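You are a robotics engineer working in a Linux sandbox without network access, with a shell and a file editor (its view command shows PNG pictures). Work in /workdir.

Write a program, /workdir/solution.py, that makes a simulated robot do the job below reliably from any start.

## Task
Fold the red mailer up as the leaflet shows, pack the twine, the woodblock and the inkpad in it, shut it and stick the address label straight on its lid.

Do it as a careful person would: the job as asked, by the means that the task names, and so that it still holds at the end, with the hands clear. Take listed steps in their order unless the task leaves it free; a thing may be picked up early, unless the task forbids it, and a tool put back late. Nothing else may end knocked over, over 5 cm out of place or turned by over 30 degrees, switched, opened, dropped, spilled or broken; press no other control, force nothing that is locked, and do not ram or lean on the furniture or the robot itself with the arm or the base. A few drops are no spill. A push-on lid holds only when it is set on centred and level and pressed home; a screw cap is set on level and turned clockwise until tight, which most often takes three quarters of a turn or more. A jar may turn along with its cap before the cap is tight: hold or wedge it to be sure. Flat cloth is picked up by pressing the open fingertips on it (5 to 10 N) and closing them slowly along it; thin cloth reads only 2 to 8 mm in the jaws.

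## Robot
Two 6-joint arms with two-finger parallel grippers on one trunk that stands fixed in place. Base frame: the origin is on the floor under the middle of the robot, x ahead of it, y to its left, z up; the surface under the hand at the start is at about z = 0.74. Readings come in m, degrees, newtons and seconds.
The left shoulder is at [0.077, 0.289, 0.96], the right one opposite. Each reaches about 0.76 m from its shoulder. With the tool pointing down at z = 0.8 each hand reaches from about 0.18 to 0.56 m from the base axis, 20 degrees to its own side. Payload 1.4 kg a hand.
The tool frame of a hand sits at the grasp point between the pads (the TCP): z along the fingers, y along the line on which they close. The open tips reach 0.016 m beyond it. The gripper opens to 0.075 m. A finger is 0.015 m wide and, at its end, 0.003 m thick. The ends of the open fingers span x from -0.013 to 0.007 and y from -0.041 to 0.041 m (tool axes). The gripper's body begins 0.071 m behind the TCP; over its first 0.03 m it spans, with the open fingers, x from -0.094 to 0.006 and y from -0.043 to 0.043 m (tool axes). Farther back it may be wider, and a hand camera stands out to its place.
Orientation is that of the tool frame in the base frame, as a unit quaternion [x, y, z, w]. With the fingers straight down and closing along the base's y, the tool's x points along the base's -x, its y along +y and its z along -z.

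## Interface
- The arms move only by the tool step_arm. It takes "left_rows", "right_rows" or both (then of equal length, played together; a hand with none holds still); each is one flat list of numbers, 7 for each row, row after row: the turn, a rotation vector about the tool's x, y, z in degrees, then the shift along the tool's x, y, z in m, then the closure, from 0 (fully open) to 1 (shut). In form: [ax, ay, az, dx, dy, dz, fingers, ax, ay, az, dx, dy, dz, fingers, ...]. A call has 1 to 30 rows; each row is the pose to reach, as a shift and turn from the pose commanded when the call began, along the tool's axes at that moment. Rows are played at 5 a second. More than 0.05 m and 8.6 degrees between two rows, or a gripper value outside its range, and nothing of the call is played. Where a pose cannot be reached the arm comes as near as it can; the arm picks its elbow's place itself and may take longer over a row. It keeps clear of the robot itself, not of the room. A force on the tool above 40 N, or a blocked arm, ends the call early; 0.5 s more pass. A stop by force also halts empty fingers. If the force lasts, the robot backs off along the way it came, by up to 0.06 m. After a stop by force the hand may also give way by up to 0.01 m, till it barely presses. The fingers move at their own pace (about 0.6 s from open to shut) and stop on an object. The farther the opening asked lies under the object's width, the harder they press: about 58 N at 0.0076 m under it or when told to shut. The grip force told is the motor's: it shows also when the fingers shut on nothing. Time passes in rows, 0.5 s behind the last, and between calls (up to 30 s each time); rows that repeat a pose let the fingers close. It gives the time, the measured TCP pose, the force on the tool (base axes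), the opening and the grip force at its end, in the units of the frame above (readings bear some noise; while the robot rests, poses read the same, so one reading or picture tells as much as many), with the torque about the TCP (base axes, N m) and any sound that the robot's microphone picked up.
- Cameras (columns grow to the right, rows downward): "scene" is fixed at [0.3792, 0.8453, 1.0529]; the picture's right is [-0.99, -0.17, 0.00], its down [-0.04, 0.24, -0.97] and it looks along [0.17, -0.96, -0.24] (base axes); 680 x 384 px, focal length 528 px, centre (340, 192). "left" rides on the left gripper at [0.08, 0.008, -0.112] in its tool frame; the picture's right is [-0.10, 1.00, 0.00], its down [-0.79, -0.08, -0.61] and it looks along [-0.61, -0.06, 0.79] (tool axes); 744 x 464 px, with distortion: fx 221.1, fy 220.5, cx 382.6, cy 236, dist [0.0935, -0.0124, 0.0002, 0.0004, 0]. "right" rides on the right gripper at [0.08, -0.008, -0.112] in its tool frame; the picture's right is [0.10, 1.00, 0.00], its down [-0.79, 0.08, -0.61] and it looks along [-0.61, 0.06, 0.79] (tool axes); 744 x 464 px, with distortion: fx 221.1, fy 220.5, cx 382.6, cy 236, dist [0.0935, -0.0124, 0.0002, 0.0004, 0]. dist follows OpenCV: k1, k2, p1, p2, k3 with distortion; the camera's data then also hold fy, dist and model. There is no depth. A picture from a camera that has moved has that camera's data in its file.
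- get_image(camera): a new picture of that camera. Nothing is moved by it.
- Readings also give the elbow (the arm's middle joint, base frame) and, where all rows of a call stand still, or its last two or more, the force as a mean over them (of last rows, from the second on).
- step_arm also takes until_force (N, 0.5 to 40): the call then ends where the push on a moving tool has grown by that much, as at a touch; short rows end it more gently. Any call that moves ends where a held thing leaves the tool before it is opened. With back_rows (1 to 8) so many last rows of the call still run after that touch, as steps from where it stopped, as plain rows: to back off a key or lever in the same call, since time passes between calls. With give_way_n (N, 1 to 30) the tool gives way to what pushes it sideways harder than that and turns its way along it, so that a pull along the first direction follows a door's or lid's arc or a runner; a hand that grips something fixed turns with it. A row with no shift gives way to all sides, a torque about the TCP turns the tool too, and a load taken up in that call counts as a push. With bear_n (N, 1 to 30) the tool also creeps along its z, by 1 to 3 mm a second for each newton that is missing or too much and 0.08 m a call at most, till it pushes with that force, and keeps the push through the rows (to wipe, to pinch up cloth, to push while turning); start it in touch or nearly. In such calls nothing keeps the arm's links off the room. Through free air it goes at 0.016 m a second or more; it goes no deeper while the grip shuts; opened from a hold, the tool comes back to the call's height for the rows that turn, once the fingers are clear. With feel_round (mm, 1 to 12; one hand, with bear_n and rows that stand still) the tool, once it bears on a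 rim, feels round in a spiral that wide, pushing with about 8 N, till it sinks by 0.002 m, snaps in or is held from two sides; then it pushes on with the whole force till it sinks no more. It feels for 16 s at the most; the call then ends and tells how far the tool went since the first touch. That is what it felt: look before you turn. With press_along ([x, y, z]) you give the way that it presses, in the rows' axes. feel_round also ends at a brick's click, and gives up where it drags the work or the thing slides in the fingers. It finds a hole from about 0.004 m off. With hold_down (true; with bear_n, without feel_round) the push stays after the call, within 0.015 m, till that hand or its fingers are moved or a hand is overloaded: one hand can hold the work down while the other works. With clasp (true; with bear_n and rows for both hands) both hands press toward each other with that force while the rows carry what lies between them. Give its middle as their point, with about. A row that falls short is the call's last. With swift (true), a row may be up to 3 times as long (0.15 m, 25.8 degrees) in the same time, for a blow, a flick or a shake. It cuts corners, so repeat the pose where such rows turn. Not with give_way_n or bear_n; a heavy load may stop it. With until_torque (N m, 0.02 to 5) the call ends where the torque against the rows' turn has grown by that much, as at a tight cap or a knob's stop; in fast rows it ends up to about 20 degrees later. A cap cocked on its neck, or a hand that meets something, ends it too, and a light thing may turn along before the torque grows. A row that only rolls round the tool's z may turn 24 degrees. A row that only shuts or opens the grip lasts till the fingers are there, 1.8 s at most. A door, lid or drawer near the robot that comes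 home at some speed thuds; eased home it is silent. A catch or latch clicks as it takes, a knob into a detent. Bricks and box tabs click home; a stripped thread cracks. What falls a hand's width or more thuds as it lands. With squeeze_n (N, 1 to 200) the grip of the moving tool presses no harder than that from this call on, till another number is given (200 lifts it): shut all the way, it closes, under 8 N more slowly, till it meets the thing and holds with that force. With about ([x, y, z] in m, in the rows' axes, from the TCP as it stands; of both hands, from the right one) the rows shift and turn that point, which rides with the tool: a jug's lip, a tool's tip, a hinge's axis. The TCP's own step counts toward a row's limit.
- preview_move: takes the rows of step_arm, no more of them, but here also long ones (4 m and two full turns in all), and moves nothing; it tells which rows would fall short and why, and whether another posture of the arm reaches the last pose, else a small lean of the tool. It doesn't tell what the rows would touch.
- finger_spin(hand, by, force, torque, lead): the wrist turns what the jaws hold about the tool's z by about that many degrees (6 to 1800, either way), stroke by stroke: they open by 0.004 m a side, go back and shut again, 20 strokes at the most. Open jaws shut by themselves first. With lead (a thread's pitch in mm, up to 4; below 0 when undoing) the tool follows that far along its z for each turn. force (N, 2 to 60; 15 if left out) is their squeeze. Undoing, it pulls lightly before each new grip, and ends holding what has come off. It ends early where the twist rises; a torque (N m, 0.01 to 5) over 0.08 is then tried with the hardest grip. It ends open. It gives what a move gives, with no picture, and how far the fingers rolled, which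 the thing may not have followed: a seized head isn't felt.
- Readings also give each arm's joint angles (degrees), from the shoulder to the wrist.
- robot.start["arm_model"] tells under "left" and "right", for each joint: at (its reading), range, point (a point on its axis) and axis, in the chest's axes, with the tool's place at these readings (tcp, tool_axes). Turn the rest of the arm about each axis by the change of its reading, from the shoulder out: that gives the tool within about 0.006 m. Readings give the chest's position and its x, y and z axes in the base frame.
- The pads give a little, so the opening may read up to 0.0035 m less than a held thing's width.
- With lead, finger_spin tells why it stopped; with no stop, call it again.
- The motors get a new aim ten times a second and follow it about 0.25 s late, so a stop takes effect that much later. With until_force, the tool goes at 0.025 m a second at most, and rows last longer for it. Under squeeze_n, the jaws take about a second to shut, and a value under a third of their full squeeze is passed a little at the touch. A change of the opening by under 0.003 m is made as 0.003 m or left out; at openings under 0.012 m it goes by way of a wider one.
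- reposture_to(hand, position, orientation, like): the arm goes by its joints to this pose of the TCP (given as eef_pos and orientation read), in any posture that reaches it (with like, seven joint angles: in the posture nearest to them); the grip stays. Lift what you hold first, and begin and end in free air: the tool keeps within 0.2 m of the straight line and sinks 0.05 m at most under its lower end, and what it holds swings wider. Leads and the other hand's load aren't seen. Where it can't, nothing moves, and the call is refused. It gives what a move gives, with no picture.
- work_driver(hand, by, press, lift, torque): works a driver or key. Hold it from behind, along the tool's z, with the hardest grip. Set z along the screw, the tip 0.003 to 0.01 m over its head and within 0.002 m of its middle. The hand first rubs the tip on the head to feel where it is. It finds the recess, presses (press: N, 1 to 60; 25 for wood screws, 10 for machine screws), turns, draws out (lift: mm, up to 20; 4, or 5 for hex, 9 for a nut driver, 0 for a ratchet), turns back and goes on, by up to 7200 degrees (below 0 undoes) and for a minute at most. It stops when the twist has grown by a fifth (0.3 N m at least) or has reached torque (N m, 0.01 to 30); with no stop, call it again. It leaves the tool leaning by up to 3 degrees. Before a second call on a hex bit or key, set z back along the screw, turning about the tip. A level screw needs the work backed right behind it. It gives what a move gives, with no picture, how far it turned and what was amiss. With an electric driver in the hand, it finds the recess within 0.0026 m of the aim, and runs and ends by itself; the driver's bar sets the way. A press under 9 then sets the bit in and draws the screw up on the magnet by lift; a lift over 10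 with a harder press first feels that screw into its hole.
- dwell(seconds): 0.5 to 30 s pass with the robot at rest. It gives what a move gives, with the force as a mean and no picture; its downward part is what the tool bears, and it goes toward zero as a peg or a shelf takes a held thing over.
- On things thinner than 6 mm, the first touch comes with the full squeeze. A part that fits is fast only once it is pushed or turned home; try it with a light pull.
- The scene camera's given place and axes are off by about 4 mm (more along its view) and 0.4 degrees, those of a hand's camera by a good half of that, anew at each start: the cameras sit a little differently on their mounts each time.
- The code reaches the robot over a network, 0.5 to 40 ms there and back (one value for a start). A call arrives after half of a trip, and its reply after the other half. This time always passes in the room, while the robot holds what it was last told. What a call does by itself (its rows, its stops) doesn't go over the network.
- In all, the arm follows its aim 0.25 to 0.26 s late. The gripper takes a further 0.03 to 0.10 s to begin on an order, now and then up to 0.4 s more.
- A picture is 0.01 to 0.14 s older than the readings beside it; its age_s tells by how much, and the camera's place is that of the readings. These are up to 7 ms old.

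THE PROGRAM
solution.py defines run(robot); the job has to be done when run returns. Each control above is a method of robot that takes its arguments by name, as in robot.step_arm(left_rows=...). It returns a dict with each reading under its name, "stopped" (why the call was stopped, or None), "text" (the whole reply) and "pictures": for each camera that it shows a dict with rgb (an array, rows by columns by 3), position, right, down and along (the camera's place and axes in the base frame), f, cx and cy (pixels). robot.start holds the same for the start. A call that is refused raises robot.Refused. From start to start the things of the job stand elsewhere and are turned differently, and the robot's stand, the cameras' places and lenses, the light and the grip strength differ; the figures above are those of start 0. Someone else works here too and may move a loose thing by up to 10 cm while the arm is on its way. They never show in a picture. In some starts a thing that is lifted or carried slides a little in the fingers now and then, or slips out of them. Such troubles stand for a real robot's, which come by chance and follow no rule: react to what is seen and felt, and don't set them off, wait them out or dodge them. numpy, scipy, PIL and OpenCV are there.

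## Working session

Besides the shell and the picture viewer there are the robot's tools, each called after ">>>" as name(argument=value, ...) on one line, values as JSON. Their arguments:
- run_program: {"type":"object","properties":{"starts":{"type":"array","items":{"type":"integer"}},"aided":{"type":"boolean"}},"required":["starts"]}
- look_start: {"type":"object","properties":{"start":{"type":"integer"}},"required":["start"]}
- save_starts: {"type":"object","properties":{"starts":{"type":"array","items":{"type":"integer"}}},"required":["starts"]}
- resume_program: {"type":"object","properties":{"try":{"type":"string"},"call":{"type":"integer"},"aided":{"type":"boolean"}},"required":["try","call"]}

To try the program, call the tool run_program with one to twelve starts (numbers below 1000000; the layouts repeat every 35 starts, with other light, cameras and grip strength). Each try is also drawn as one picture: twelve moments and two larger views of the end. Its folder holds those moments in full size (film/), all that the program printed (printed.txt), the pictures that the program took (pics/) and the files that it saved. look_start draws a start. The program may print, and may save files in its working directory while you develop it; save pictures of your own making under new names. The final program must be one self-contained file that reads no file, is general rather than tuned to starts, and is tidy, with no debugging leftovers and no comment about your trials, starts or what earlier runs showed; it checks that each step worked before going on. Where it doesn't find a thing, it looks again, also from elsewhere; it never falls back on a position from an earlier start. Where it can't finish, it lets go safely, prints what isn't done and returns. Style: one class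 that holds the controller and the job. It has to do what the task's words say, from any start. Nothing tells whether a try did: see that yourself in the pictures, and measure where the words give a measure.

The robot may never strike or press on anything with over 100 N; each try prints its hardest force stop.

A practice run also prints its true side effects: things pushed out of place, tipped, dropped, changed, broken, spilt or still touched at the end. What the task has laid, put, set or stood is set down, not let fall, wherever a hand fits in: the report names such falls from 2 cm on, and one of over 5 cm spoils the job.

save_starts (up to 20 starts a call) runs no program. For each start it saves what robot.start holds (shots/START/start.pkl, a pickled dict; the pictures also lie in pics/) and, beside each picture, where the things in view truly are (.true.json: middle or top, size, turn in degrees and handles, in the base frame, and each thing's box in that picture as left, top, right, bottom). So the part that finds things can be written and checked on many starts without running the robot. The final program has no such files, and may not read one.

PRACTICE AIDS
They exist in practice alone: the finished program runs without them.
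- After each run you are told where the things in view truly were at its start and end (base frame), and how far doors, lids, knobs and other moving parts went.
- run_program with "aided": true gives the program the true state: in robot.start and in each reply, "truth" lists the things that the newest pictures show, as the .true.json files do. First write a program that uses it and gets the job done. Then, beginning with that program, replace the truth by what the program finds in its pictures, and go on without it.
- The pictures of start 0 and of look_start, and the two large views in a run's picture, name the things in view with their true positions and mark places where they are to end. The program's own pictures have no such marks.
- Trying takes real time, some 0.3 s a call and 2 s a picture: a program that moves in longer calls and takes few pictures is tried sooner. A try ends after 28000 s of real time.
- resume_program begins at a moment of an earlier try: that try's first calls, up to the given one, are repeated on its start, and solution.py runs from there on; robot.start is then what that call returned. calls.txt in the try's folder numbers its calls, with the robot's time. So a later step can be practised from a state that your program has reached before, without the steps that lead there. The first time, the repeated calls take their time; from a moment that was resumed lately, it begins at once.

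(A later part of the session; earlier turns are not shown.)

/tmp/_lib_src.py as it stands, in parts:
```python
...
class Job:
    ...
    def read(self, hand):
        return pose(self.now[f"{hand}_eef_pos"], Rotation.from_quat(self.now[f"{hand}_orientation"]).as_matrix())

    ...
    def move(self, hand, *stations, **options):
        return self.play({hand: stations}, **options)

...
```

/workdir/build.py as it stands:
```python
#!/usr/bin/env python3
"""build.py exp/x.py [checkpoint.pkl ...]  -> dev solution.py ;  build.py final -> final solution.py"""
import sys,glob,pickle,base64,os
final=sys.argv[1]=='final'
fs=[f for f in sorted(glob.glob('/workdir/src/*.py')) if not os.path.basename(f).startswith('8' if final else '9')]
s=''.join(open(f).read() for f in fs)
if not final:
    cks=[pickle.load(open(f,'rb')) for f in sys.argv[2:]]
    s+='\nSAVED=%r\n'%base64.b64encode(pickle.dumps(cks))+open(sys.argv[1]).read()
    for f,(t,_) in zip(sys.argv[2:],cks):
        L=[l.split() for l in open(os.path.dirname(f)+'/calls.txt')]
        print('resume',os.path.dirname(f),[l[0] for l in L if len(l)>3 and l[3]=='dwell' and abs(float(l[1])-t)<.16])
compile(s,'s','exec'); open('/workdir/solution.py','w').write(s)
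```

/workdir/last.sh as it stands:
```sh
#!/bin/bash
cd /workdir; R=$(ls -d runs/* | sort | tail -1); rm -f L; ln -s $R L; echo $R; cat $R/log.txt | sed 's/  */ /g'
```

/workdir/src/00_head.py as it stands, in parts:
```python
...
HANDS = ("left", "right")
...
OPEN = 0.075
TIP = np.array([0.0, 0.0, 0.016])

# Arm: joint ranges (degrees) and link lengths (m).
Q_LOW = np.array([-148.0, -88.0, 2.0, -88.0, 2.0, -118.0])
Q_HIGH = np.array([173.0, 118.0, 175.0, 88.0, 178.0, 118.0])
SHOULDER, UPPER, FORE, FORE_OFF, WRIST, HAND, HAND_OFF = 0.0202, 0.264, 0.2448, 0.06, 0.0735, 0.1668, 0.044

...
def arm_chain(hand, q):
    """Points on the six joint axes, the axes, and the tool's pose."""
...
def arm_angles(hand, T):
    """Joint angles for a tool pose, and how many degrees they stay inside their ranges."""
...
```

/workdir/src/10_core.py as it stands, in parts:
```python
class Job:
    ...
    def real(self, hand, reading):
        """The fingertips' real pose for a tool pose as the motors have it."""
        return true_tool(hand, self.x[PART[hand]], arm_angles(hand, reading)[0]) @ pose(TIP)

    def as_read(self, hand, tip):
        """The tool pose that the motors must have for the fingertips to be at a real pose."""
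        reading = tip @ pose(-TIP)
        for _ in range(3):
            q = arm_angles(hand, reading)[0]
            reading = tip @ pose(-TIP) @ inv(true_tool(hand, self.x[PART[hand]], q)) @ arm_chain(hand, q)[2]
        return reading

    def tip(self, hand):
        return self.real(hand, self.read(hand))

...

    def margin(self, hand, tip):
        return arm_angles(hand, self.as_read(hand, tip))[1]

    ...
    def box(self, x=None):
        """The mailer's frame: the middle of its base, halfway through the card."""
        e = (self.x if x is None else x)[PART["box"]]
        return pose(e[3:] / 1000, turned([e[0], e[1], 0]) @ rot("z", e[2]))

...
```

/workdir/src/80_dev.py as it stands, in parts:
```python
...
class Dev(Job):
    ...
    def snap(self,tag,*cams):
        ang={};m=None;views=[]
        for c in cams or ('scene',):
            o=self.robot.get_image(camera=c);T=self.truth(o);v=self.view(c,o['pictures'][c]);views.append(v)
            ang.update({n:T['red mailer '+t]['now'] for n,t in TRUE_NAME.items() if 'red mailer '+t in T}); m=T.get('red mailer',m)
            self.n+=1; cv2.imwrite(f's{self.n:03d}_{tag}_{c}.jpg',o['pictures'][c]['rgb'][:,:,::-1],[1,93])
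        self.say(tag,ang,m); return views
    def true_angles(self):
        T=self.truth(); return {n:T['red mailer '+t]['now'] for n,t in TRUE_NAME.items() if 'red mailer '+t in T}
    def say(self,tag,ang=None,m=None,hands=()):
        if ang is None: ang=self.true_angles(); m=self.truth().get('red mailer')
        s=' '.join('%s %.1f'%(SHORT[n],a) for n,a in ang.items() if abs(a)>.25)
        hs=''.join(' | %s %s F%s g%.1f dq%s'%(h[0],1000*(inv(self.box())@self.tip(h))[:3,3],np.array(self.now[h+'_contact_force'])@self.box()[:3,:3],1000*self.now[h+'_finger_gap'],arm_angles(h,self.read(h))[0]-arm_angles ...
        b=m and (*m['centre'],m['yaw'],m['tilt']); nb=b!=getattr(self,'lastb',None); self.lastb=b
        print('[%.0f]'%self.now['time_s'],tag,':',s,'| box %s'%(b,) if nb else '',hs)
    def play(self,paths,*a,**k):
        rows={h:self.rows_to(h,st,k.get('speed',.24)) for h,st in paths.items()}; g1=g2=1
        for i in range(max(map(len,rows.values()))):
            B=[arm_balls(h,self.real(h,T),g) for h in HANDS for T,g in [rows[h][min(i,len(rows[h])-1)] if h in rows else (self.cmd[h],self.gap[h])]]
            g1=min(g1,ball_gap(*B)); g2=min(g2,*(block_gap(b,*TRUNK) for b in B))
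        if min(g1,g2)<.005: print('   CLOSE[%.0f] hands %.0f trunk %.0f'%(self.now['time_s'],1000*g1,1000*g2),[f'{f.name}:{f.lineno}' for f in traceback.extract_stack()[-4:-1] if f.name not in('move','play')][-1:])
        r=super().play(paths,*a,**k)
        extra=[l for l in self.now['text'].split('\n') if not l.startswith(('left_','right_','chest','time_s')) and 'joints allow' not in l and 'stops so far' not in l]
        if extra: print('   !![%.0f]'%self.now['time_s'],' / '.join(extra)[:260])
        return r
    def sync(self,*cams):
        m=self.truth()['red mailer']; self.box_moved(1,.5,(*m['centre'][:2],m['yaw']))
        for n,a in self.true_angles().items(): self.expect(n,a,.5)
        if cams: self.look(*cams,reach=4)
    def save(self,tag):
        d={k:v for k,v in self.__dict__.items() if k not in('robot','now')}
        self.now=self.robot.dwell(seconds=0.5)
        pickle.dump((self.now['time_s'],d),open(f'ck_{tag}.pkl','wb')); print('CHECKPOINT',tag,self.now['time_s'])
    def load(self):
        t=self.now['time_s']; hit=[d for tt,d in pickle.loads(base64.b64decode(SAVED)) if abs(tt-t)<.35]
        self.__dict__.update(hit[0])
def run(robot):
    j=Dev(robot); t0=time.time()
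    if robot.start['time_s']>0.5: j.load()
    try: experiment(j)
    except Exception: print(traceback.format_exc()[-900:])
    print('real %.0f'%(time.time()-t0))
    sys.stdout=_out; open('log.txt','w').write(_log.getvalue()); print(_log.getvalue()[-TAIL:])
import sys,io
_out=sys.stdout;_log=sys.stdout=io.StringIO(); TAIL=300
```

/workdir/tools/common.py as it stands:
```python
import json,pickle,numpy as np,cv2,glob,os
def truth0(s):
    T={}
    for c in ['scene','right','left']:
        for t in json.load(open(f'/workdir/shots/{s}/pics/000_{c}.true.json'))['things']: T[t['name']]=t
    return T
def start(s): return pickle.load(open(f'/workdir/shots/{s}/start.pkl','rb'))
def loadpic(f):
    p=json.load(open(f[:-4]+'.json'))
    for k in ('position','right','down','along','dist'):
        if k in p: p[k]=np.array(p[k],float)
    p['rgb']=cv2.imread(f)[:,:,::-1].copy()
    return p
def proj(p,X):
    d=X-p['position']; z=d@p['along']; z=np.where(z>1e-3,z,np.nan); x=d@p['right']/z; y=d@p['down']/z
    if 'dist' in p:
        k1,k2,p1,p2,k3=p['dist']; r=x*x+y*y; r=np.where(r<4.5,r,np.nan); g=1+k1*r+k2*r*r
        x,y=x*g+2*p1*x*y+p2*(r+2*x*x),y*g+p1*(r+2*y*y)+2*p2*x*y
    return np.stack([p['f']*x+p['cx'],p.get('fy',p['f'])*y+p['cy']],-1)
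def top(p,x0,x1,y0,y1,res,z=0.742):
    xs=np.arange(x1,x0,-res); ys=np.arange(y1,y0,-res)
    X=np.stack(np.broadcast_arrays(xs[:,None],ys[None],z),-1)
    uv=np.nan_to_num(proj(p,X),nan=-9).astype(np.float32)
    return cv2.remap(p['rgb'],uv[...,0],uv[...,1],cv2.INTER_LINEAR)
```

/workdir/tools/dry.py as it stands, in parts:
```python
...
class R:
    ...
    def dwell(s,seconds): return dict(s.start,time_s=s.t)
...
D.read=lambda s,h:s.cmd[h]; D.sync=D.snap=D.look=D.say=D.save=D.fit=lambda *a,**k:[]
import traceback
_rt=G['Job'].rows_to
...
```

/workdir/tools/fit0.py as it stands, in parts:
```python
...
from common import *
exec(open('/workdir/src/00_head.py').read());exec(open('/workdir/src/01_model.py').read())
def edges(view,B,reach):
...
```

```bash
cd /workdir && ./last.sh
```

```text
runs/013_start25
[162] sq : | box (0.419, 0.01, 0.742, -109.0, 0) | l [-44.6 -80.9 -1.6] F[ 1.2 -3.6 11.7] g64.7 dq[ 0. -0.6 -0.3 0.8 0. 0.2]
[163] A phi-1 : front 0.9 | box (0.419, 0.01, 0.741, -109.0, 0) | l [-44.6 -80.9 -1.2] F[ 0. -4.1 11.1] g64.7 dq[ 0.3 -0.7 0.1 0.2 0.6 0.3]
[163] A phi0 : front 2.5 | l [-44.3 -80.6 -0.4] F[ 1.1 -4.4 7.4] g64.6 dq[ 0.3 -0.7 0.2 0. 0.5 0.5]
[164] A phi2 : front 4.0 | l [-44.2 -80.8 0.1] F[ 1.7 -2.9 8.5] g64.6 dq[ 0.3 -0.8 0.4 -0.2 0.6 0.5]
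[165] A phi3 : front 5.9 | l [-44.2 -80.8 1.4] F[ 0.4 -4.5 8.6] g64.5 dq[ 0.3 -0.8 0.3 -0. 0.5 0.6]
[166] A phi5 : front 7.4 | l [-44.5 -80.7 2.2] F[ 1.6 -4.1 9.5] g64.5 dq[ 0.3 -0.8 0.2 -0. 0.6 0.6]
[166] A phi7 : | l [-44.5 -80.4 3.6] F[ 0.8 -3.1 8.3] g63.7 dq[ 0.2 -0.7 0. 0.3 0.4 0.3]
[167] A : | box (0.419, 0.01, 0.742, -109.0, 0) 
[175] sq : | box (0.417, 0.011, 0.741, -109.0, 0) | l [-45.8 -82.7 -2.2] F[ 0.4 -3.9 16.7] g66.1 dq[ 0.2 -0.8 -0.4 1.7 0.6 0.3]
[175] B phi-1 : front 1.2 | l [-45.9 -82.5 -1.7] F[ 1.6 -5.7 14.5] g66.0 dq[ 0.3 -0.9 -0.1 1.2 0.8 0.4]
[176] B phi0 : front 2.9 | l [-46.1 -82.4 -0.9] F[ 2.6 -5. 15.3] g66.0 dq[ 0.2 -1. -0. 1.1 0.8 0.4]
[177] B phi2 : front 4.4 | l [-46. -82.6 -0.2] F[ 1.9 -5.5 15.6] g65.9 dq[ 0.3 -1.1 0.3 0.7 0.8 0.5]
[178] B phi3 : front 6.3 | l [-45.8 -82.4 0.6] F[ 2.6 -5.1 15.3] g65.8 dq[ 0.3 -1. 0.2 0.8 0.8 0.5]
[178] B phi5 : front 8.0 | l [-45.9 -82.4 1.6] F[ 2.2 -5.2 14.9] g65.8 dq[ 0.3 -1.1 0.3 0.7 0.8 0.5]
[179] B phi7 : front 10.5 | l [-45.6 -82.2 2.9] F[ 0.9 -5.9 14.1] g65.7 dq[ 0.4 -0.8 -0.2 1.1 0.9 0.5]
[180] B phi10 : front 13.8 | l [-45.9 -82.2 4.9] F[ 1.7 -4.5 13.4] g65.5 dq[ 0.4 -1.2 0.4 0.6 1. 0.6]
[181] B phi15 : front 2.7 | box (0.417, 0.011, 0.742, -109.0, 0) | l [-46. -79.7 6.8] F[ 1.1 1.5 12.5] g52.6 dq[ 0.1 -0.5 -0.6 1.2 0.7 0.3]
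[182] B : front 2.7 
real 28
```

```bash
cd /workdir && python3 - <<'E'
s=open('src/80_dev.py').read()
s=s.replace("        extra=[l for l in","        for h in HANDS: REC.append((h,h in paths,arm_angles(h,self.cmd[h])[0],arm_angles(h,self.read(h))[0],self.now[h+'_contact_force'],self.now[h+'_moment']))\n        extra=[l for l in")
s=s.replace("    print('real %.0f'","    pickle.dump(REC,open('rec.pkl','wb'))\n    print('real %.0f'")
s=s.replace("import sys,io","REC=[]\nimport sys,io")
open('src/80_dev.py','w').write(s)
E
cat > exp/e5.py <<'E'
TAIL=30
def experiment(j):
    at=j.at
    j.play({'left':[(at([-45,-122,30],0,0,12),0)]})
    j.move('right',(at([-20,40,60],180,30,0),0),at([-20,40,10],180,30,0))
    j.move('right',at([-20,40,-10],180,30,0),None,speed=.05); j.say('hold',hands=['right'])
    X=-25
    j.move('left',at([X,-118,20],0,20,12),at([X,-118,-2],0,20,12),None,speed=.05); j.say('down',hands=['left'])
    for th in (0,3,6,9,12,16,20,25,30,40):
        y=-56.5-57.5*np.cos(np.radians(th)); z=57.5*np.sin(np.radians(th))
        j.move('left',at([X,y+18,z],0,20,12),speed=.05); j.say('th%d'%th,hands=['left'])
        if th>8 and j.true_angles()['front']<4: break
    j.snap('b','left','scene')
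    j.move('left',at([X,-125,z],0,20,12),at([X,-125,3],0,20,12),speed=.08); j.say('  back')
E
./build.py exp/e5.py runs/012_start25/ck_flat.pkl; python3 tools/dry.py
```

```text
resume runs/012_start25 ['121']Traceback (most recent call last):
  File "/workdir/tools/dry.py", line 24, in <module>
    G['experiment'](j); print('dry ok',j.robot.t)
    ~~~~~~~~~~~~~~~^^^
  File "/workdir/solution.py", line 599, in experiment
    if th>8 and j.true_angles()['front']<4: break
                ~~~~~~~~~~~~~~~^^^^^^^^^
KeyError: 'front'
```

```bash
cd /workdir && sed -i "s/^import traceback/import traceback,collections\nD.true_angles=lambda s:collections.defaultdict(lambda:45.)/" tools/dry.py && python3 tools/dry.py
```

```text
dry ok 175.69999999999993
```

>>> resume_program(try="runs/012_start25", call=121, aided=true)

```text
start 25: the program ran to its end; ended at 171 s after 11 calls; force stops 0; side effects: kit box is still touched; picture: runs/014_start25/film.png
truly, at the start (base frame, m): red mailer middle [0.436, 0.001, 0.741], turned -109.0 degrees; twine middle [0.38, 0.253, 0.749], turned -106.0 degrees; red mailer inside top [0.44, 0.0, 0.743], turned -109.0 degrees; woodblock middle [0.511, 0.273, 0.749], turned 9.0 degrees; inkpad middle [0.488, 0.34, 0.749], turned -96.0 degrees; address label middle [0.412, -0.366, 0.815], turned -74.0 degrees; red mailer right front ear middle [0.322, -0.076, 0.741], turned to -0.0 degrees (shut 90.0, open 0.0); red mailer right outer wall middle [0.399, -0.111, 0.741], turned to -0.0 degrees (shut 90.0, open 0.0); red mailer right wall top middle [0.389, -0.141, 0.741], turned to 0.0 degrees (shut 90.0, open 0.0); red mailer front wall middle [0.355, 0.028, 0.741], turned to 0.0 degrees (shut 90.0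, open 0.0); red mailer right inner wall middle [0.379, -0.171, 0.741], turned to 0.0 degrees (shut 90.0, open 0.0); red mailer right back ear middle [0.481, -0.13, 0.741], turned to 0.0 degrees (shut 90.0, open 0.0); red mailer back wall middle [0.517, -0.026, 0.741], turned to -0.0 degrees (shut 90.0, open 0.0); red mailer left front ear middle [0.391, 0.132, 0.741], turned to -0.0 degrees (shut 90.0, open 0.0); red mailer left outer wall middle [0.474, 0.112, 0.741], turned to -0.0 degrees (shut 90.0, open 0.0); red mailer right lid wing middle [0.567, -0.146, 0.741], turned to 0.0 degrees (shut 90.0, open 0.0)
truly, at the end (base frame, m): red mailer middle [0.419, 0.01, 0.741], turned -109.0 degrees; twine middle [0.38, 0.253, 0.749], turned -106.0 degrees; red mailer inside top [0.423, 0.009, 0.743], turned -109.0 degrees; woodblock middle [0.511, 0.273, 0.749], turned 9.0 degrees; inkpad middle [0.488, 0.34, 0.749], turned -96.0 degrees; address label middle [0.412, -0.366, 0.815], turned -74.0 degrees; red mailer back wall middle [0.5, -0.018, 0.742], turned to 0.1 degrees (shut 90.0, open 0.0); red mailer front wall middle [0.338, 0.037, 0.742], turned to 1.3 degrees (shut 90.0, open 0.0); red mailer left front ear middle [0.375, 0.141, 0.742], turned to 0.0 degrees (shut 90.0, open 0.0); red mailer left back ear middle [0.534, 0.087, 0.742], turned to 0.1 degrees (shut 90.0, open 0.0); red mailer left outer wall middle [0.457, 0.121, 0.742], turned to 0.0 degrees (shut 90.0, open 0.0); red mailer lid middle [0.579, -0.045, 0.742], turned to -0.0 degrees (shut 90.0, open 0.0); red mailer right back ear middle [0.463, -0.121, 0.742], turned to 0.0 degrees (shut 90.0, open 0.0); red mailer right outer wall middle [0.381, -0.101, 0.742], turned to 0.0 degrees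 (shut 90.0, open 0.0); red mailer left wall top middle [0.467, 0.152, 0.742], turned to -0.0 degrees (shut 90.0, open 0.0); red mailer right front ear middle [0.304, -0.067, 0.742], turned to -0.0 degrees (shut 90.0, open 0.0)
truly, parts that move: red mailer right front ear turns from 90 (shut) to 0 (open) degrees: -0 at the start, -0 to -0 on the way, -0 at the end; red mailer right outer wall turns from 90 (shut) to 0 (open) degrees: -0 at the start, -0 to -0 on the way, 0 at the end; red mailer right wall top turns from 90 (shut) to 0 (open) degrees: 0 at the start, 0 to 0 on the way, 0 at the end; red mailer front wall turns from 90 (shut) to 0 (open) degrees: 0 at the start, 0 to 1.3 on the way, 1.3 at the end; red mailer right inner wall turns from 90 (shut) to 0 (open) degrees: 0 at the start, 0 to 0 on the way, 0 at the end; red mailer right back ear turns from 90 (shut) to 0 (open) degrees: 0 at the start, 0 to 0 on the way, 0 at the end; red mailer back wall turns from 90 (shut) to 0 (open) degrees: -0 at the start, -0 to 0.1 on the way, 0.1 at the end; red mailer left front ear turns from 90 (shut) to 0 (open) degrees: -0 at the start, -0 to -0 on the way, 0 at the end
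   back : front 1.3  
real 16
```

```bash
cd /workdir && ./last.sh
```

```text
runs/014_start25
[165] hold : | box (0.418, 0.01, 0.741, -109.0, 0) | r [-19. 40.3 1.1] F[ 8.1 -3.2 20.2] g0.0 dq[-0.3 -1.3 -0.4 1.9 -0.5 -0. ]
[167] down : | l [ -25.7 -119.3 -0.3] F[-2.1 -2.5 14.2] g0.0 dq[ 0.2 -0.6 0.4 0.1 0.5 0.2]
[168] th0 : | box (0.419, 0.01, 0.741, -109.0, 0) | l [ -27.5 -117.2 -0.6] F[ -2.6 -10.3 19.4] g0.0 dq[ 0.3 -0.9 0.4 4.6 -1. 1.5]
[168] th3 : | l [ -27.3 -116.5 0.2] F[-0.4 -6.8 7.4] g0.0 dq[ 0.2 -0.4 0.4 4. -1.1 1.6]
[169] th6 : | l [ -26.7 -112.9 1.8] F[-0.5 -5. -0.8] g0.0 dq[ 0.2 -0.1 0.5 2.8 -0.9 1.3]
[170] th9 : front 1.3 | l [ -27. -112.7 3.2] F[-0.5 -3.5 -2.2] g0.0 dq[ 0.2 0.3 0.3 2.9 -0.9 1.3]
[170] b : front 1.3 
[171] back : front 1.3 
real 16
```

```bash
cd /workdir && cat tools/lib.py; cat > tools/stiff.py <<'E'
import sys,pickle; sys.path.insert(0,'/workdir/tools')
from lib import *
np.set_printoptions(precision=2,suppress=True,linewidth=200)
D=[];Tq=[]
for f in sys.argv[1:]:
  for h,mv,qc,q,F,M in pickle.load(open(f,'rb')):
    P,A,T=arm_chain(h,q)
    tau=np.array([a@(np.cross(T[:3,3]-p,F)+M) for p,a in zip(P,A)])
    D.append(q-qc);Tq.append(tau)
    if mv and len(sys.argv)==2: print(h[0],q-qc,tau)
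D=np.array(D);Tq=np.array(Tq)
for i in range(6):
    k=D[:,i]@Tq[:,i]/(D[:,i]@D[:,i]); print(i,'Nm/rad %.1f'%(k*57.3),'resid Nm %.3f'%np.std(Tq[:,i]-k*D[:,i]))
E
python3 tools/stiff.py L/rec.pkl
```

```text
import sys,glob,os; sys.path.insert(0,'/workdir/tools')
from common import *
_src=''.join(open(f).read() for f in sorted(glob.glob('/workdir/src/*.py')) if not os.path.basename(f).startswith('9'))
open('/tmp/_lib_src.py','w').write(_src)
exec(compile(_src,'/tmp/_lib_src.py','exec')); sys.stdout=_out
l [-0.3   0.14 -0.13 -0.09 -0.38 -0.41] [-0.1   0.17 -1.08 -0.83 -0.01 -0.16]
r [-0.18  0.15 -0.43  0.28  0.21 -0.05] [-0.22 -0.94 -0.66 -0.21  0.04  0.02]
r [-0.29 -1.32 -0.37  1.91 -0.51 -0.03] [-0.85 -8.01 -2.45  0.76 -0.16  0.11]
l [ 0.21 -0.59  0.4   0.08  0.47  0.18] [-0.31 -3.82 -1.5  -0.09  0.16 -0.03]
l [ 0.28 -0.92  0.36  4.6  -0.97  1.47] [ 0.51 -4.01  0.79  1.74 -0.31  0.34]
l [ 0.18 -0.45  0.37  4.04 -1.12  1.57] [ 0.7  -0.97  1.44  1.32 -0.39  0.32]
l [ 0.2  -0.1   0.49  2.81 -0.9   1.32] [ 0.46  1.27  2.32  1.24 -0.32  0.28]
l [ 0.15  0.3   0.3   2.89 -0.94  1.33] [ 0.27  1.38  1.92  0.91 -0.17  0.18]
l [ 0.18 -0.15  0.25 -0.3  -0.14  0.33] [-0.26 -0.68 -0.5  -0.12  0.14 -0.06]
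0 Nm/rad 90.0 resid Nm 0.428
1 Nm/rad 335.2 resid Nm 0.923
2 Nm/rad 270.0 resid Nm 1.126
3 Nm/rad 19.5 resid Nm 0.252
4 Nm/rad 17.9 resid Nm 0.100
5 Nm/rad 10.9 resid Nm 0.080
```

```bash
cd /workdir && python3 - <<'E'
s=open('src/00_head.py').read()
s=s.replace("0.0, 0.016])","0.0, 0.0155])")
s=s.replace("SHOULDER, UPPER, FORE,","STIFFNESS = np.radians([250.0, 330.0, 270.0, 20.0, 18.0, 12.0])\nSHOULDER, UPPER, FORE,",1).replace("joint ranges (degrees) and","joint ranges (degrees), joint stiffness (N m a degree) and")
open('src/00_head.py','w').write(s)
s=open('src/10_core.py').read()
s=s.replace('''    def margin(self''','''    def pushing(self, hand, tip, force):
        """Where to aim the fingertips so that the soft joints leave them at a pose, pushing with a force."""
        q = arm_angles(hand, self.as_read(hand, tip))[0]
        points, axes, _ = arm_chain(hand, q)
        torques = (axes * np.cross(tip[:3, 3] - points, force)).sum(1)
        return self.real(hand, arm_chain(hand, q + torques / STIFFNESS)[2])

    def margin(self''')
open('src/10_core.py','w').write(s)
E
cat > exp/e5.py <<'E'
TAIL=30
def experiment(j):
    at=j.at; B=j.box()[:3,:3]
    j.play({'left':[(at([-45,-122,30],0,0,12),0)]})
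    j.move('right',(at([-20,40,60],180,30,0),0),at([-20,40,10],180,30,0))
    j.move('right',j.pushing('right',at([-20,40,3],180,30,0),[0,0,-16]),None,speed=.05); j.say('hold',hands=['right'])
    X=-25
    j.move('left',at([X,-119,20],0,20,12),at([X,-119,1],0,20,12),None,speed=.05); j.say('down',hands=['left'])
    for th in (0,3,6,9,12,16,20,25,30,40,50):
        c,s=np.cos(np.radians(th)),np.sin(np.radians(th))
        j.move('left',j.pushing('left',at([X,-59-57.5*c,1+57.5*s],0,20,12),B@[0,7*c,-7*s]),speed=.05); j.say('th%d'%th,hands=['left'])
        if th>15 and j.true_angles()['front']<th/2: break
    j.snap('b','left','scene')
    j.move('left',at([X,-125,57.5*s],0,20,12),at([X,-125,3],0,20,12),speed=.08); j.say('  back')
    if j.true_angles()['front']<8: return
    for y,z in ((-85,25),(-72,35),(-62,40),(-50,40),(-35,35)):
        j.move('left',at([X,-100,5],0,20,12),at([X,y,z],0,20,12),None,speed=.06); j.say('push y%d'%y,hands=['left'])
        j.move('left',at([X,-120,z],0,20,12),at([X,-125,3],0,20,12),speed=.08); j.say('  back')
    j.now=j.robot.dwell(seconds=10); j.snap('d','left','scene')
    j.save('front')
E
./build.py exp/e5.py runs/012_start25/ck_flat.pkl; python3 tools/dry.py
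```

```text
resume runs/012_start25 ['121']
dry ok 197.5999999999999
```

>>> resume_program(try="runs/012_start25", call=121, aided=true)

```text
start 25: the program ran to its end; ended at 173 s after 13 calls; force stops 0; side effects: kit box is still touched; picture: runs/015_start25/film.png
truly, at the start (base frame, m): red mailer middle [0.436, 0.001, 0.741], turned -109.0 degrees; twine middle [0.38, 0.253, 0.749], turned -106.0 degrees; red mailer inside top [0.44, 0.0, 0.743], turned -109.0 degrees; woodblock middle [0.511, 0.273, 0.749], turned 9.0 degrees; inkpad middle [0.488, 0.34, 0.749], turned -96.0 degrees; address label middle [0.412, -0.366, 0.815], turned -74.0 degrees; red mailer right front ear middle [0.322, -0.076, 0.741], turned to -0.0 degrees (shut 90.0, open 0.0); red mailer right outer wall middle [0.399, -0.111, 0.741], turned to -0.0 degrees (shut 90.0, open 0.0); red mailer right wall top middle [0.389, -0.141, 0.741], turned to 0.0 degrees (shut 90.0, open 0.0); red mailer front wall middle [0.355, 0.028, 0.741], turned to 0.0 degrees (shut 90.0, open 0.0); red mailer right inner wall middle [0.379, -0.171, 0.741], turned to 0.0 degrees (shut 90.0, open 0.0); red mailer right back ear middle [0.481, -0.13, 0.741], turned to 0.0 degrees (shut 90.0, open 0.0); red mailer back wall middle [0.517, -0.026, 0.741], turned to -0.0 degrees (shut 90.0, open 0.0); red mailer left front ear middle [0.391, 0.132, 0.741], turned to -0.0 degrees (shut 90.0, open 0.0); red mailer left outer wall middle [0.474, 0.112, 0.741], turned to -0.0 degrees (shut 90.0, open 0.0); red mailer right lid wing middle [0.567, -0.146, 0.741], turned to 0.0 degrees (shut 90.0, open 0.0)
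truly, at the end (base frame, m): red mailer middle [0.419, 0.01, 0.741], turned -109.0 degrees; twine middle [0.38, 0.253, 0.749], turned -106.0 degrees; red mailer inside top [0.422, 0.008, 0.743], turned -109.0 degrees; woodblock middle [0.511, 0.273, 0.749], turned 9.0 degrees; inkpad middle [0.488, 0.34, 0.749], turned -96.0 degrees; address label middle [0.412, -0.366, 0.815], turned -74.0 degrees; red mailer back wall middle [0.5, -0.018, 0.741], turned to 0.0 degrees (shut 90.0, open 0.0); red mailer front wall middle [0.338, 0.037, 0.742], turned to -0.0 degrees (shut 90.0, open 0.0); red mailer left front ear middle [0.374, 0.141, 0.741], turned to 0.0 degrees (shut 90.0, open 0.0); red mailer left back ear middle [0.534, 0.087, 0.742], turned to 0.1 degrees (shut 90.0, open 0.0); red mailer left outer wall middle [0.456, 0.121, 0.742], turned to 0.0 degrees (shut 90.0, open 0.0); red mailer right back ear middle [0.463, -0.121, 0.742], turned to 0.0 degrees (shut 90.0, open 0.0); red mailer lid middle [0.579, -0.045, 0.742], turned to -0.0 degrees (shut 90.0, open 0.0); red mailer right outer wall middle [0.381, -0.102, 0.742], turned to 0.0 degrees (shut 90.0, open 0.0); red mailer left wall top middle [0.467, 0.152, 0.742], turned to -0.0 degrees (shut 90.0, open 0.0); red mailer right front ear middle [0.303, -0.067, 0.742], turned to -0.0 degrees (shut 90.0, open 0.0)
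truly, parts that move: red mailer right front ear turns from 90 (shut) to 0 (open) degrees: -0 at the start, -0 to -0 on the way, -0 at the end; red mailer right outer wall turns from 90 (shut) to 0 (open) degrees: -0 at the start, -0 to -0 on the way, 0 at the end; red mailer right wall top turns from 90 (shut) to 0 (open) degrees: 0 at the start, 0 to 0 on the way, 0 at the end; red mailer front wall turns from 90 (shut) to 0 (open) degrees: 0 at the start, 0 to 0 on the way, -0 at the end; red mailer right inner wall turns from 90 (shut) to 0 (open) degrees: 0 at the start, 0 to 0 on the way, 0 at the end; red mailer right back ear turns from 90 (shut) to 0 (open) degrees: 0 at the start, 0 to 0 on the way, 0 at the end; red mailer back wall turns from 90 (shut) to 0 (open) degrees: -0 at the start, -0 to -0 on the way, 0 at the end; red mailer left front ear turns from 90 (shut) to 0 (open) degrees: -0 at the start, -0 to -0 on the way, 0 at the end
   
[173]   back :   
real 13
```

```bash
cd /workdir && ./last.sh
```

```text
runs/015_start25
[165] hold : | box (0.418, 0.01, 0.741, -109.0, 0) | r [-13.3 37.7 0.8] F[ 1.7 -0.7 21.9] g0.0 dq[-0.2 -1.6 -0.4 -2.2 -1.3 0. ]
[167] down : | l [ -25.4 -120.7 1.8] F[ 0.3 -0.5 0.8] g0.0 dq[ 0.1 -0.5 0.5 -0.2 0. 0. ]
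[168] th0 : | l [ -24.9 -112.9 3.8] F[-0.8 -8.7 1.5] g0.0 dq[ 0.2 0. 0.1 5.1 -1.3 1.3]
[169] th3 : | l [-20.8 -95. 12.4] F[ 1.4 2.5 -3.3] g0.0 dq[ 0.1 0. -0. 1.1 -0.6 0.6]
[170] th6 : | l [-20.4 -91.3 16.4] F[ 0.2 1.6 -1.6] g0.0 dq[ 0. 0. 0.1 -0. -0.4 0.3]
[170] th9 : | l [-20.9 -90.6 19.5] F[-0.2 2.6 -2.4] g0.0 dq[ 0. -0. 0.1 -0.2 -0.3 0.1]
[171] th12 : | l [-21. -91.2 21. ] F[ 0.1 0.4 -2.8] g0.0 dq[ 0.1 0.1 0.4 -0.8 -0.2 0.1]
[172] th16 : | box (0.419, 0.01, 0.741, -109.0, 0) | l [-21.6 -91.2 25.6] F[-0.2 -2.4 -0. ] g0.0 dq[ 0.1 -0. -0.1 0.2 -0.1 0.2]
[172] b : 
[173] back : 
real 13
```

```bash
cd /workdir && cat > exp/e4.py <<'E'
TAIL=30
def experiment(j):
    at=j.at
    def P(yi,zi,g,phi,gc=None):   # inner tip at (yi,zi), outer tip raised by phi
        return (at([-45,yi-g/2*np.cos(np.radians(phi)),zi+g/2*np.sin(np.radians(phi))],0,0,-phi),(g if gc is None else gc)/1000)
    for k in range(3):
        j.move('left',P(-44,5,75,-2.3),P(-44,-10,75,-2.3),speed=.06)
        j.move('left',P(-46,-10,70,-2.3,0),None,speed=.02,squeeze_n=15); j.say('sq',hands=['left'])
        g=j.now['left_finger_gap']*1000
        for phi in (3,8,12,15,18,21,25):
            j.move('left',P(-46,-10,g,phi,0),speed=.02); j.say('B phi%d'%(phi),hands=['left']); print(100*np.array(j.now['left_moment'])@j.box()[:3,:3],j.now['left_grip_force'])
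            if j.now['left_finger_gap']<.055: break
        j.move('left',(None,.075),None,at([-45,-85,30],0,0,0),squeeze_n=200); j.say('free'); j.sync()
        if j.true_angles()['front']>10: break
    else: return
    j.save('ten')
    j.play({'left':[(at([-45,-122,30],0,0,12),0)]})
    j.move('right',(at([-20,0,60],180,30,0),0),at([-20,0,10],180,30,0))
    j.move('right',at([-20,0,-8],180,30,0),None,speed=.05); j.say('hold',hands=['right'])
    X=-35
    j.move('left',at([X,-125,20],0,20,25),at([X,-125,3],0,20,25))
    for y,z in ((-85,25),(-72,35),(-62,40),(-50,40),(-35,35)):
        j.move('left',at([X,-108,3],0,20,25),at([X,y,z],0,20,25),None,speed=.06); j.say('push y%d'%y,hands=['left'])
        j.move('left',at([X,-120,z],0,20,25),at([X,-125,3],0,20,25),speed=.08); j.say('  back')
    j.now=j.robot.dwell(seconds=10); j.snap('d','left','scene')
    j.save('front')
E
./build.py exp/e4.py runs/012_start25/ck_flat.pkl; python3 tools/dry.py
```

```text
resume runs/012_start25 ['121']
[ 2.5 -1.2  0. ] 0.0
[ 2.5 -1.2  0. ] 0.0
[ 2.5 -1.2  0. ] 0.0
[ 2.5 -1.2  0. ] 0.0
[ 2.5 -1.2  0. ] 0.0
[ 2.5 -1.2  0. ] 0.0
[ 2.5 -1.2  0. ] 0.0
   CLOSE[190] hands -3 trunk 46 ['experiment:618']
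dry ok 195.19999999999993
```

>>> resume_program(try="runs/012_start25", call=121, aided=true)

```text
start 25: the program ran to its end; ended at 197 s after 18 calls; force stops 0; side effects: none; picture: runs/016_start25/film.png
truly, at the start (base frame, m): red mailer middle [0.436, 0.001, 0.741], turned -109.0 degrees; twine middle [0.38, 0.253, 0.749], turned -106.0 degrees; red mailer inside top [0.44, 0.0, 0.743], turned -109.0 degrees; woodblock middle [0.511, 0.273, 0.749], turned 9.0 degrees; inkpad middle [0.488, 0.34, 0.749], turned -96.0 degrees; address label middle [0.412, -0.366, 0.815], turned -74.0 degrees; red mailer right front ear middle [0.322, -0.076, 0.741], turned to -0.0 degrees (shut 90.0, open 0.0); red mailer right outer wall middle [0.399, -0.111, 0.741], turned to -0.0 degrees (shut 90.0, open 0.0); red mailer right wall top middle [0.389, -0.141, 0.741], turned to 0.0 degrees (shut 90.0, open 0.0); red mailer front wall middle [0.355, 0.028, 0.741], turned to 0.0 degrees (shut 90.0, open 0.0); red mailer right inner wall middle [0.379, -0.171, 0.741], turned to 0.0 degrees (shut 90.0, open 0.0); red mailer right back ear middle [0.481, -0.13, 0.741], turned to 0.0 degrees (shut 90.0, open 0.0); red mailer back wall middle [0.517, -0.026, 0.741], turned to -0.0 degrees (shut 90.0, open 0.0); red mailer left front ear middle [0.391, 0.132, 0.741], turned to -0.0 degrees (shut 90.0, open 0.0); red mailer left outer wall middle [0.474, 0.112, 0.741], turned to -0.0 degrees (shut 90.0, open 0.0); red mailer right lid wing middle [0.567, -0.146, 0.741], turned to 0.0 degrees (shut 90.0, open 0.0)
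truly, at the end (base frame, m): red mailer middle [0.411, 0.014, 0.742], turned -109.0 degrees; red mailer inside top [0.415, 0.012, 0.743], turned -109.0 degrees; woodblock middle [0.511, 0.273, 0.749], turned 9.0 degrees; inkpad middle [0.488, 0.34, 0.749], turned -96.0 degrees; address label middle [0.412, -0.366, 0.815], turned -74.0 degrees; red mailer front wall middle [0.33, 0.041, 0.742], turned to 0.2 degrees (shut 90.0, open 0.0); red mailer left front ear middle [0.367, 0.145, 0.742], turned to 0.1 degrees (shut 90.0, open 0.0); red mailer left outer wall middle [0.449, 0.125, 0.742], turned to 0.1 degrees (shut 90.0, open 0.0); red mailer right front ear middle [0.296, -0.063, 0.742], turned to 0.0 degrees (shut 90.0, open 0.0); red mailer left inner wall middle [0.47, 0.186, 0.742], turned to -0.0 degrees (shut 90.0, open 0.0); red mailer back wall middle [0.492, -0.014, 0.742], turned to -0.0 degrees (shut 90.0, open 0.0); red mailer left back ear middle [0.526, 0.091, 0.742], turned to 0.1 degrees (shut 90.0, open 0.0); red mailer right outer wall middle [0.373, -0.097, 0.742], turned to 0.0 degrees (shut 90.0, open 0.0); red mailer right wall top middle [0.363, -0.128, 0.742], turned to 0.0 degrees (shut 90.0, open 0.0); red mailer right back ear middle [0.455, -0.117, 0.742], turned to 0.0 degrees (shut 90.0, open 0.0); red mailer right inner wall middle [0.352, -0.158, 0.742], turned to -0.0 degrees (shut 90.0, open 0.0)
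truly, parts that move: red mailer right front ear turns from 90 (shut) to 0 (open) degrees: -0 at the start, -0 to -0 on the way, 0 at the end; red mailer right outer wall turns from 90 (shut) to 0 (open) degrees: -0 at the start, -0 to 0.1 on the way, 0 at the end; red mailer right wall top turns from 90 (shut) to 0 (open) degrees: 0 at the start, 0 to 0 on the way, 0 at the end; red mailer front wall turns from 90 (shut) to 0 (open) degrees: 0 at the start, 0 to 12.7 on the way, 0.2 at the end; red mailer right inner wall turns from 90 (shut) to 0 (open) degrees: 0 at the start, 0 to 0 on the way, -0 at the end; red mailer right back ear turns from 90 (shut) to 0 (open) degrees: 0 at the start, 0 to 0 on the way, 0 at the end; red mailer back wall turns from 90 (shut) to 0 (open) degrees: -0 at the start, -0.1 to -0 on the way, -0 at the end; red mailer left front ear turns from 90 (shut) to 0 (open) degrees: -0 at the start, -0 to 0.1 on the way, 0.1 at the end
] 0.0
[197] free :   
real 35
```

```bash
cd /workdir && ./last.sh
```

```text
runs/016_start25
[167] sq : | box (0.416, 0.011, 0.741, -109.0, 0) | l [-45.7 -82.3 -2.2] F[ 2.1 -5.7 21.3] g66.5 dq[ 0.3 -1.1 -0.6 2.2 0.7 0.4]
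[168] B phi3 : front 6.4 | l [-45.8 -82.1 1.1] F[ 1.7 -4.9 19.2] g66.4 dq[ 0.5 -1.2 -0.1 1.9 0.9 0.6]
[ 69.9 -3.4 -21. ] 9.3
[169] B phi8 : front 12.3 | box (0.417, 0.011, 0.741, -109.0, 0) | l [-45.8 -84.4 4.2] F[ 3.9 -1.5 13.6] g59.8 dq[ 0.3 -1.2 -0. 2.2 0.4 1.1]
[ 56.6 -1.6 -10. ] 7.4
[170] B phi12 : | box (0.417, 0.011, 0.742, -109.0, 0) | l [-45.9 -85.1 5.3] F[ 1.9 -3.5 15.3] g50.2 dq[ 0.4 -1.1 0.3 1.8 0.3 1.2]
[22.8 -4.8 2. ] 0.1
[171] free : 
[179] sq : | box (0.415, 0.011, 0.741, -109.0, 0) | l [-46.7 -82.6 -2. ] F[ 1.9 -4.9 21.3] g65.8 dq[ 0.3 -1.1 -0.6 2.4 0.9 0.6]
[180] B phi3 : front 6.2 | l [-46.6 -82.3 1. ] F[ 2.9 -5.9 18.2] g65.6 dq[ 0.4 -1.3 0.2 1.7 1. 0.7]
[ 67.7 -6.3 -18. ] 9.9
[180] B phi8 : front 12.6 | box (0.416, 0.012, 0.741, -109.0, 0) | l [-46.4 -81.8 4.4] F[ 3.9 -1. 16.6] g65.3 dq[ 0.3 -1. -0.5 2.3 0.8 0.5]
[ 62.7 -13.3 -20. ] 9.0
[183] B phi12 : front 0.3 | box (0.413, 0.012, 0.742, -109.0, 0) | l [-47. -76.5 4. ] F[3.2 2. 9.9] g33.2 dq[ 0.2 -0.8 -0.2 0.8 1.2 0.4]
[15.5 -2.1 9. ] 0.1
[184] free : front 0.4 
[192] sq : front 0.5 | box (0.411, 0.014, 0.741, -109.0, 0) | l [-47.6 -83. -2.2] F[ 2.3 -4.7 20.1] g65.3 dq[ 0.3 -1. -0.6 2.5 1.2 0.6]
[193] B phi3 : front 6.7 | l [-47.6 -82.8 1. ] F[ 2.5 -5.6 17.8] g65.1 dq[ 0.4 -1.2 -0.1 2.2 1.2 0.8]
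[ 65.5 -6. -10. ] 10.2
[194] B phi8 : front 12.7 | l [-47.8 -84.5 4.4] F[ 3.4 0.1 15.4] g60.1 dq[ 0.3 -1.1 -0.1 2.6 0.7 1.1]
[56.7 -4.8 -4. ] 8.2
[195] B phi12 : | box (0.411, 0.014, 0.742, -109.0, 0) | l [-47.8 -83.3 4.8] F[-0.3 -3.5 14. ] g43.6 dq[ 0.2 -0.6 -0.5 2.5 0.6 0.9]
[29.8 -6.7 -7. ] 0.0
[197] free : 
real 35
```

```bash
cd /workdir && cat > exp/e4.py <<'E'
TAIL=30
def experiment(j):
    at=j.at
    def P(yi,zi,g,phi,gc=None):   # inner tip at (yi,zi), outer tip raised by phi
        return (at([-60,yi-g/2*np.cos(np.radians(phi)),zi+g/2*np.sin(np.radians(phi))],0,0,-phi),(g if gc is None else gc)/1000)
    R=lambda y,z: at([80,y,z],125,40,0)
    j.move('right',(R(-130,80),0),R(-128,4),None); j.say('ready',hands=['right'])
    j.move('left',P(-44,5,75,-2.3),P(-44,-8,75,-2.3),speed=.06)
    j.move('left',P(-48,-8,66,-2.3,62),None,speed=.02,squeeze_n=12); j.say('sq',hands=['left'])
    g=j.now['left_finger_gap']*1000
    j.move('left',P(-48,-8,g,7,62),speed=.02); j.say('lifted',hands=['left'])
    j.move('right',R(-108,4),R(-106,8),None,speed=.04); j.say('under',hands=['right'])
    j.move('left',P(-44,-8,75,7),None); j.say('let go',hands=['right'])
    j.snap('a','right','left')
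    j.move('left',P(-44,25,75,0),(at([-55,0,30],0,25,0),0),at([-55,0,-5],0,25,0),None); j.say('hold',hands=['left','right'])
    j.save('under')
    for y,z in ((-103,14),(-97,23),(-85,33),(-72,38),(-60,42),(-48,42),(-33,38),(-20,30)):
        j.move('right',R(-106,8),R(y,z),None,None,None,speed=.06); j.say('push y%d'%y,hands=['right'])
        j.move('right',R(-106,8),speed=.08); j.say('  back')
    j.now=j.robot.dwell(seconds=10); j.snap('d','right','scene')
    j.save('front')
E
./build.py exp/e4.py runs/012_start25/ck_flat.pkl; python3 tools/dry.py
```

```text
resume runs/012_start25 ['121']
   CLOSE[0] hands -11 trunk -40 ['experiment:602']
   CLOSE[162] hands -3 trunk -20 ['experiment:603']
   CLOSE[164] hands 22 trunk -20 ['experiment:604']
   CLOSE[165] hands 24 trunk -20 ['experiment:606']
   CLOSE[166] hands 18 trunk -18 ['experiment:607']
   CLOSE[167] hands 20 trunk -11 ['experiment:608']
   CLOSE[168] hands 6 trunk -11 ['experiment:610']
   CLOSE[170] hands 82 trunk -15 ['experiment:613']
   CLOSE[171] hands 84 trunk -11 ['experiment:614']
   CLOSE[172] hands 80 trunk -21 ['experiment:613']
   CLOSE[174] hands 81 trunk -14 ['experiment:614']
   CLOSE[175] hands 76 trunk -29 ['experiment:613']
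   CLOSE[177] hands 77 trunk -22 ['experiment:614']
   CLOSE[178] hands 72 trunk -24 ['experiment:613']
   CLOSE[180] hands 74 trunk -26 ['experiment:614']
   CLOSE[181] hands 69 trunk -22 ['experiment:613']
   CLOSE[183] hands 70 trunk -23 ['experiment:614']
   CLOSE[184] hands 67 trunk -21 ['experiment:613']
   CLOSE[187] hands 67 trunk -19 ['experiment:614']
   CLOSE[188] hands 60 trunk -17 ['experiment:613']
   CLOSE[191] hands 62 trunk -18 ['experiment:614']
   CLOSE[193] hands 55 trunk -13 ['experiment:613']
   CLOSE[196] hands 56 trunk -13 ['experiment:614']
dry ok 197.29999999999998
```

```bash
cd /workdir && sed -i 's/at(\[80,y,z\],125,40,0)/at([75,y,z],175,30,-22)/; s/(R(-130,80),0),/(at([170,-60,120],150,25,0),0),R(-120,60),/' exp/e4.py && ./build.py exp/e4.py runs/012_start25/ck_flat.pkl; python3 tools/dry.py
```

```text
resume runs/012_start25 ['121']
   CLOSE[0] hands -13 trunk -4 ['experiment:602']
   CLOSE[162] hands -5 trunk -4 ['experiment:603']
   CLOSE[164] hands 22 trunk -4 ['experiment:604']
   CLOSE[165] hands 23 trunk -4 ['experiment:606']
   CLOSE[166] hands 11 trunk 3 ['experiment:607']
   CLOSE[168] hands -6 trunk 17 ['experiment:610']
dry ok 197.7
```

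```bash
cd /workdir && sed -i "s/175,30,-22)/190,35,-20)/; s/^    j.move('right',(at(\[170/    j.move('left',at([-70,-70,20],0,0,0))\n&/; s/P(-44,25,75,0),/P(-44,8,75,7),/; s/R(-120,60),/R(-125,40),/" exp/e4.py && ./build.py exp/e4.py runs/012_start25/ck_flat.pkl; python3 tools/dry.py
```

```text
resume runs/012_start25 ['121']
dry ok 198.0
```

>>> resume_program(try="runs/012_start25", call=121, aided=true)

```text
start 25: the program ran to its end; ended at 214 s after 31 calls; force stops 0; side effects: kit box is still touched; picture: runs/017_start25/film.png
truly, at the start (base frame, m): red mailer middle [0.436, 0.001, 0.741], turned -109.0 degrees; twine middle [0.38, 0.253, 0.749], turned -106.0 degrees; red mailer inside top [0.44, 0.0, 0.743], turned -109.0 degrees; woodblock middle [0.511, 0.273, 0.749], turned 9.0 degrees; inkpad middle [0.488, 0.34, 0.749], turned -96.0 degrees; address label middle [0.412, -0.366, 0.815], turned -74.0 degrees; red mailer right front ear middle [0.322, -0.076, 0.741], turned to -0.0 degrees (shut 90.0, open 0.0); red mailer right outer wall middle [0.399, -0.111, 0.741], turned to -0.0 degrees (shut 90.0, open 0.0); red mailer right wall top middle [0.389, -0.141, 0.741], turned to 0.0 degrees (shut 90.0, open 0.0); red mailer front wall middle [0.355, 0.028, 0.741], turned to 0.0 degrees (shut 90.0, open 0.0); red mailer right inner wall middle [0.379, -0.171, 0.741], turned to 0.0 degrees (shut 90.0, open 0.0); red mailer right back ear middle [0.481, -0.13, 0.741], turned to 0.0 degrees (shut 90.0, open 0.0); red mailer back wall middle [0.517, -0.026, 0.741], turned to -0.0 degrees (shut 90.0, open 0.0); red mailer left front ear middle [0.391, 0.132, 0.741], turned to -0.0 degrees (shut 90.0, open 0.0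); red mailer left outer wall middle [0.474, 0.112, 0.741], turned to -0.0 degrees (shut 90.0, open 0.0); red mailer right lid wing middle [0.567, -0.146, 0.741], turned to 0.0 degrees (shut 90.0, open 0.0)
truly, at the end (base frame, m): red mailer middle [0.425, 0.009, 0.741], turned -106.0 degrees; twine middle [0.38, 0.253, 0.749], turned -106.0 degrees; red mailer inside top [0.429, 0.008, 0.743], turned -106.0 degrees; woodblock middle [0.511, 0.273, 0.749], turned 9.0 degrees; inkpad middle [0.488, 0.34, 0.749], turned -96.0 degrees; address label middle [0.412, -0.366, 0.815], turned -74.0 degrees; red mailer right front ear middle [0.313, -0.073, 0.742], turned to -0.0 degrees (shut 90.0, open 0.0); red mailer left outer wall middle [0.457, 0.122, 0.742], turned to 0.1 degrees (shut 90.0, open 0.0); red mailer front wall middle [0.343, 0.033, 0.742], turned to 1.1 degrees (shut 90.0, open 0.0); red mailer left wall top middle [0.466, 0.153, 0.742], turned to -0.0 degrees (shut 90.0, open 0.0); red mailer left front ear middle [0.374, 0.138, 0.742], turned to 0.0 degrees (shut 90.0, open 0.0); red mailer left back ear middle [0.536, 0.092, 0.742], turned to 0.1 degrees (shut 90.0, open 0.0); red mailer back wall middle [0.507, -0.014, 0.742], turned to 0.0 degrees (shut 90.0, open 0.0); red mailer right outer wall middle [0.392, -0.103, 0.742], turned to 0.1 degrees (shut 90.0, open 0.0); red mailer left inner wall middle [0.475, 0.184, 0.742], turned to -0.0 degrees (shut 90.0, open 0.0); red mailer right wall top middle [0.383, -0.135, 0.742], turned to -0.0 degrees (shut 90.0, open 0.0)
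truly, parts that move: red mailer right front ear turns from 90 (shut) to 0 (open) degrees: -0 at the start, -0 to -0 on the way, -0 at the end; red mailer right outer wall turns from 90 (shut) to 0 (open) degrees: -0 at the start, -0 to 0.2 on the way, 0.1 at the end; red mailer right wall top turns from 90 (shut) to 0 (open) degrees: 0 at the start, 0 to 0 on the way, -0 at the end; red mailer front wall turns from 90 (shut) to 0 (open) degrees: 0 at the start, 0 to 11 on the way, 1.1 at the end; red mailer right inner wall turns from 90 (shut) to 0 (open) degrees: 0 at the start, 0 to 0 on the way, -0 at the end; red mailer right back ear turns from 90 (shut) to 0 (open) degrees: 0 at the start, 0 to 0 on the way, 0 at the end; red mailer back wall turns from 90 (shut) to 0 (open) degrees: -0 at the start, -0 to -0 on the way, 0 at the end; red mailer left front ear turns from 90 (shut) to 0 (open) degrees: -0 at the start, -0 to -0 on the way, 0 at the end
HECKPOINT front 214.1
real 51
```

```bash
cd /workdir && ./last.sh | sed 's/ dq\[[^]]*\]//g'
```

```text
runs/017_start25
[163] ready : | r [ 76.4 -128. 4.9] F[0.1 0.4 1.9] g0.0
[167] sq : front 0.5 | box (0.416, 0.011, 0.741, -108.0, 0) | l [-61.5 -84.4 -1.6] F[ 1.4 -5.5 16.9] g63.3
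[168] lifted : front 11.0 | box (0.416, 0.011, 0.741, -109.0, 0) | l [-61.7 -83.7 3.8] F[ 1.8 -4.3 15.5] g62.9
[169] under : front 10.4 | box (0.418, 0.011, 0.741, -108.0, 0) | r [ 76.6 -114.1 4.5] F[-0.1 -1.4 -3.5] g0.0
[170] let go : front 2.9 | box (0.42, 0.012, 0.741, -107.0, 0) | r [ 77.2 -112.7 4.8] F[-0.2 -1.1 -2.1] g0.0
[170] a : front 2.9 
[172] hold : front 1.1 | box (0.423, 0.011, 0.741, -106.0, 0) | l [-54. 1. 3.] F[-2. 1. 15.6] g51.2 | r [ 77.9 -108.8 5.5] F[ 0.8 -0.1 -1.8] g0.0
CHECKPOINT under 173.1
[176] push y-103 : front 1.1 | box (0.425, 0.01, 0.741, -106.0, 0) | r [ 76. -102.6 13.9] F[-1. -1.2 -1.2] g0.0
[176] back : front 1.1 
[178] push y-97 : front 1.1 | r [ 74.9 -97.7 23.6] F[-0.2 -0.5 -1.4] g0.0
[179] back : front 1.1 
[181] push y-85 : front 1.1 | r [ 76.2 -84.9 32.3] F[ 0.5 -1. -0.8] g0.0
[182] back : front 1.1 
[184] push y-72 : front 1.1 | r [ 76.2 -71.3 37. ] F[-1.1 -0.7 -1.5] g0.0
[186] back : front 1.1 
[188] push y-60 : front 1.1 | r [ 76.4 -59.8 42. ] F[-0.5 0.2 -1.8] g0.0
[189] back : front 1.1 
[192] push y-48 : front 1.1 | r [ 75.9 -48.6 42.3] F[ 0.5 -0. -2.3] g0.0
[193] back : front 1.1 
[196] push y-33 : front 1.1 | box (0.425, 0.009, 0.741, -106.0, 0) | r [ 75.9 -32. 37.5] F[ 0.1 -0.1 -0.9] g0.0
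[198] back : front 1.1 
[201] push y-20 : front 1.1 | r [ 76.2 -19.3 31.3] F[ 1.1 -1.9 1.1] g0.0
[202] back : front 1.1 
[213] d : front 1.1 
CHECKPOINT front 214.1
real 51
```

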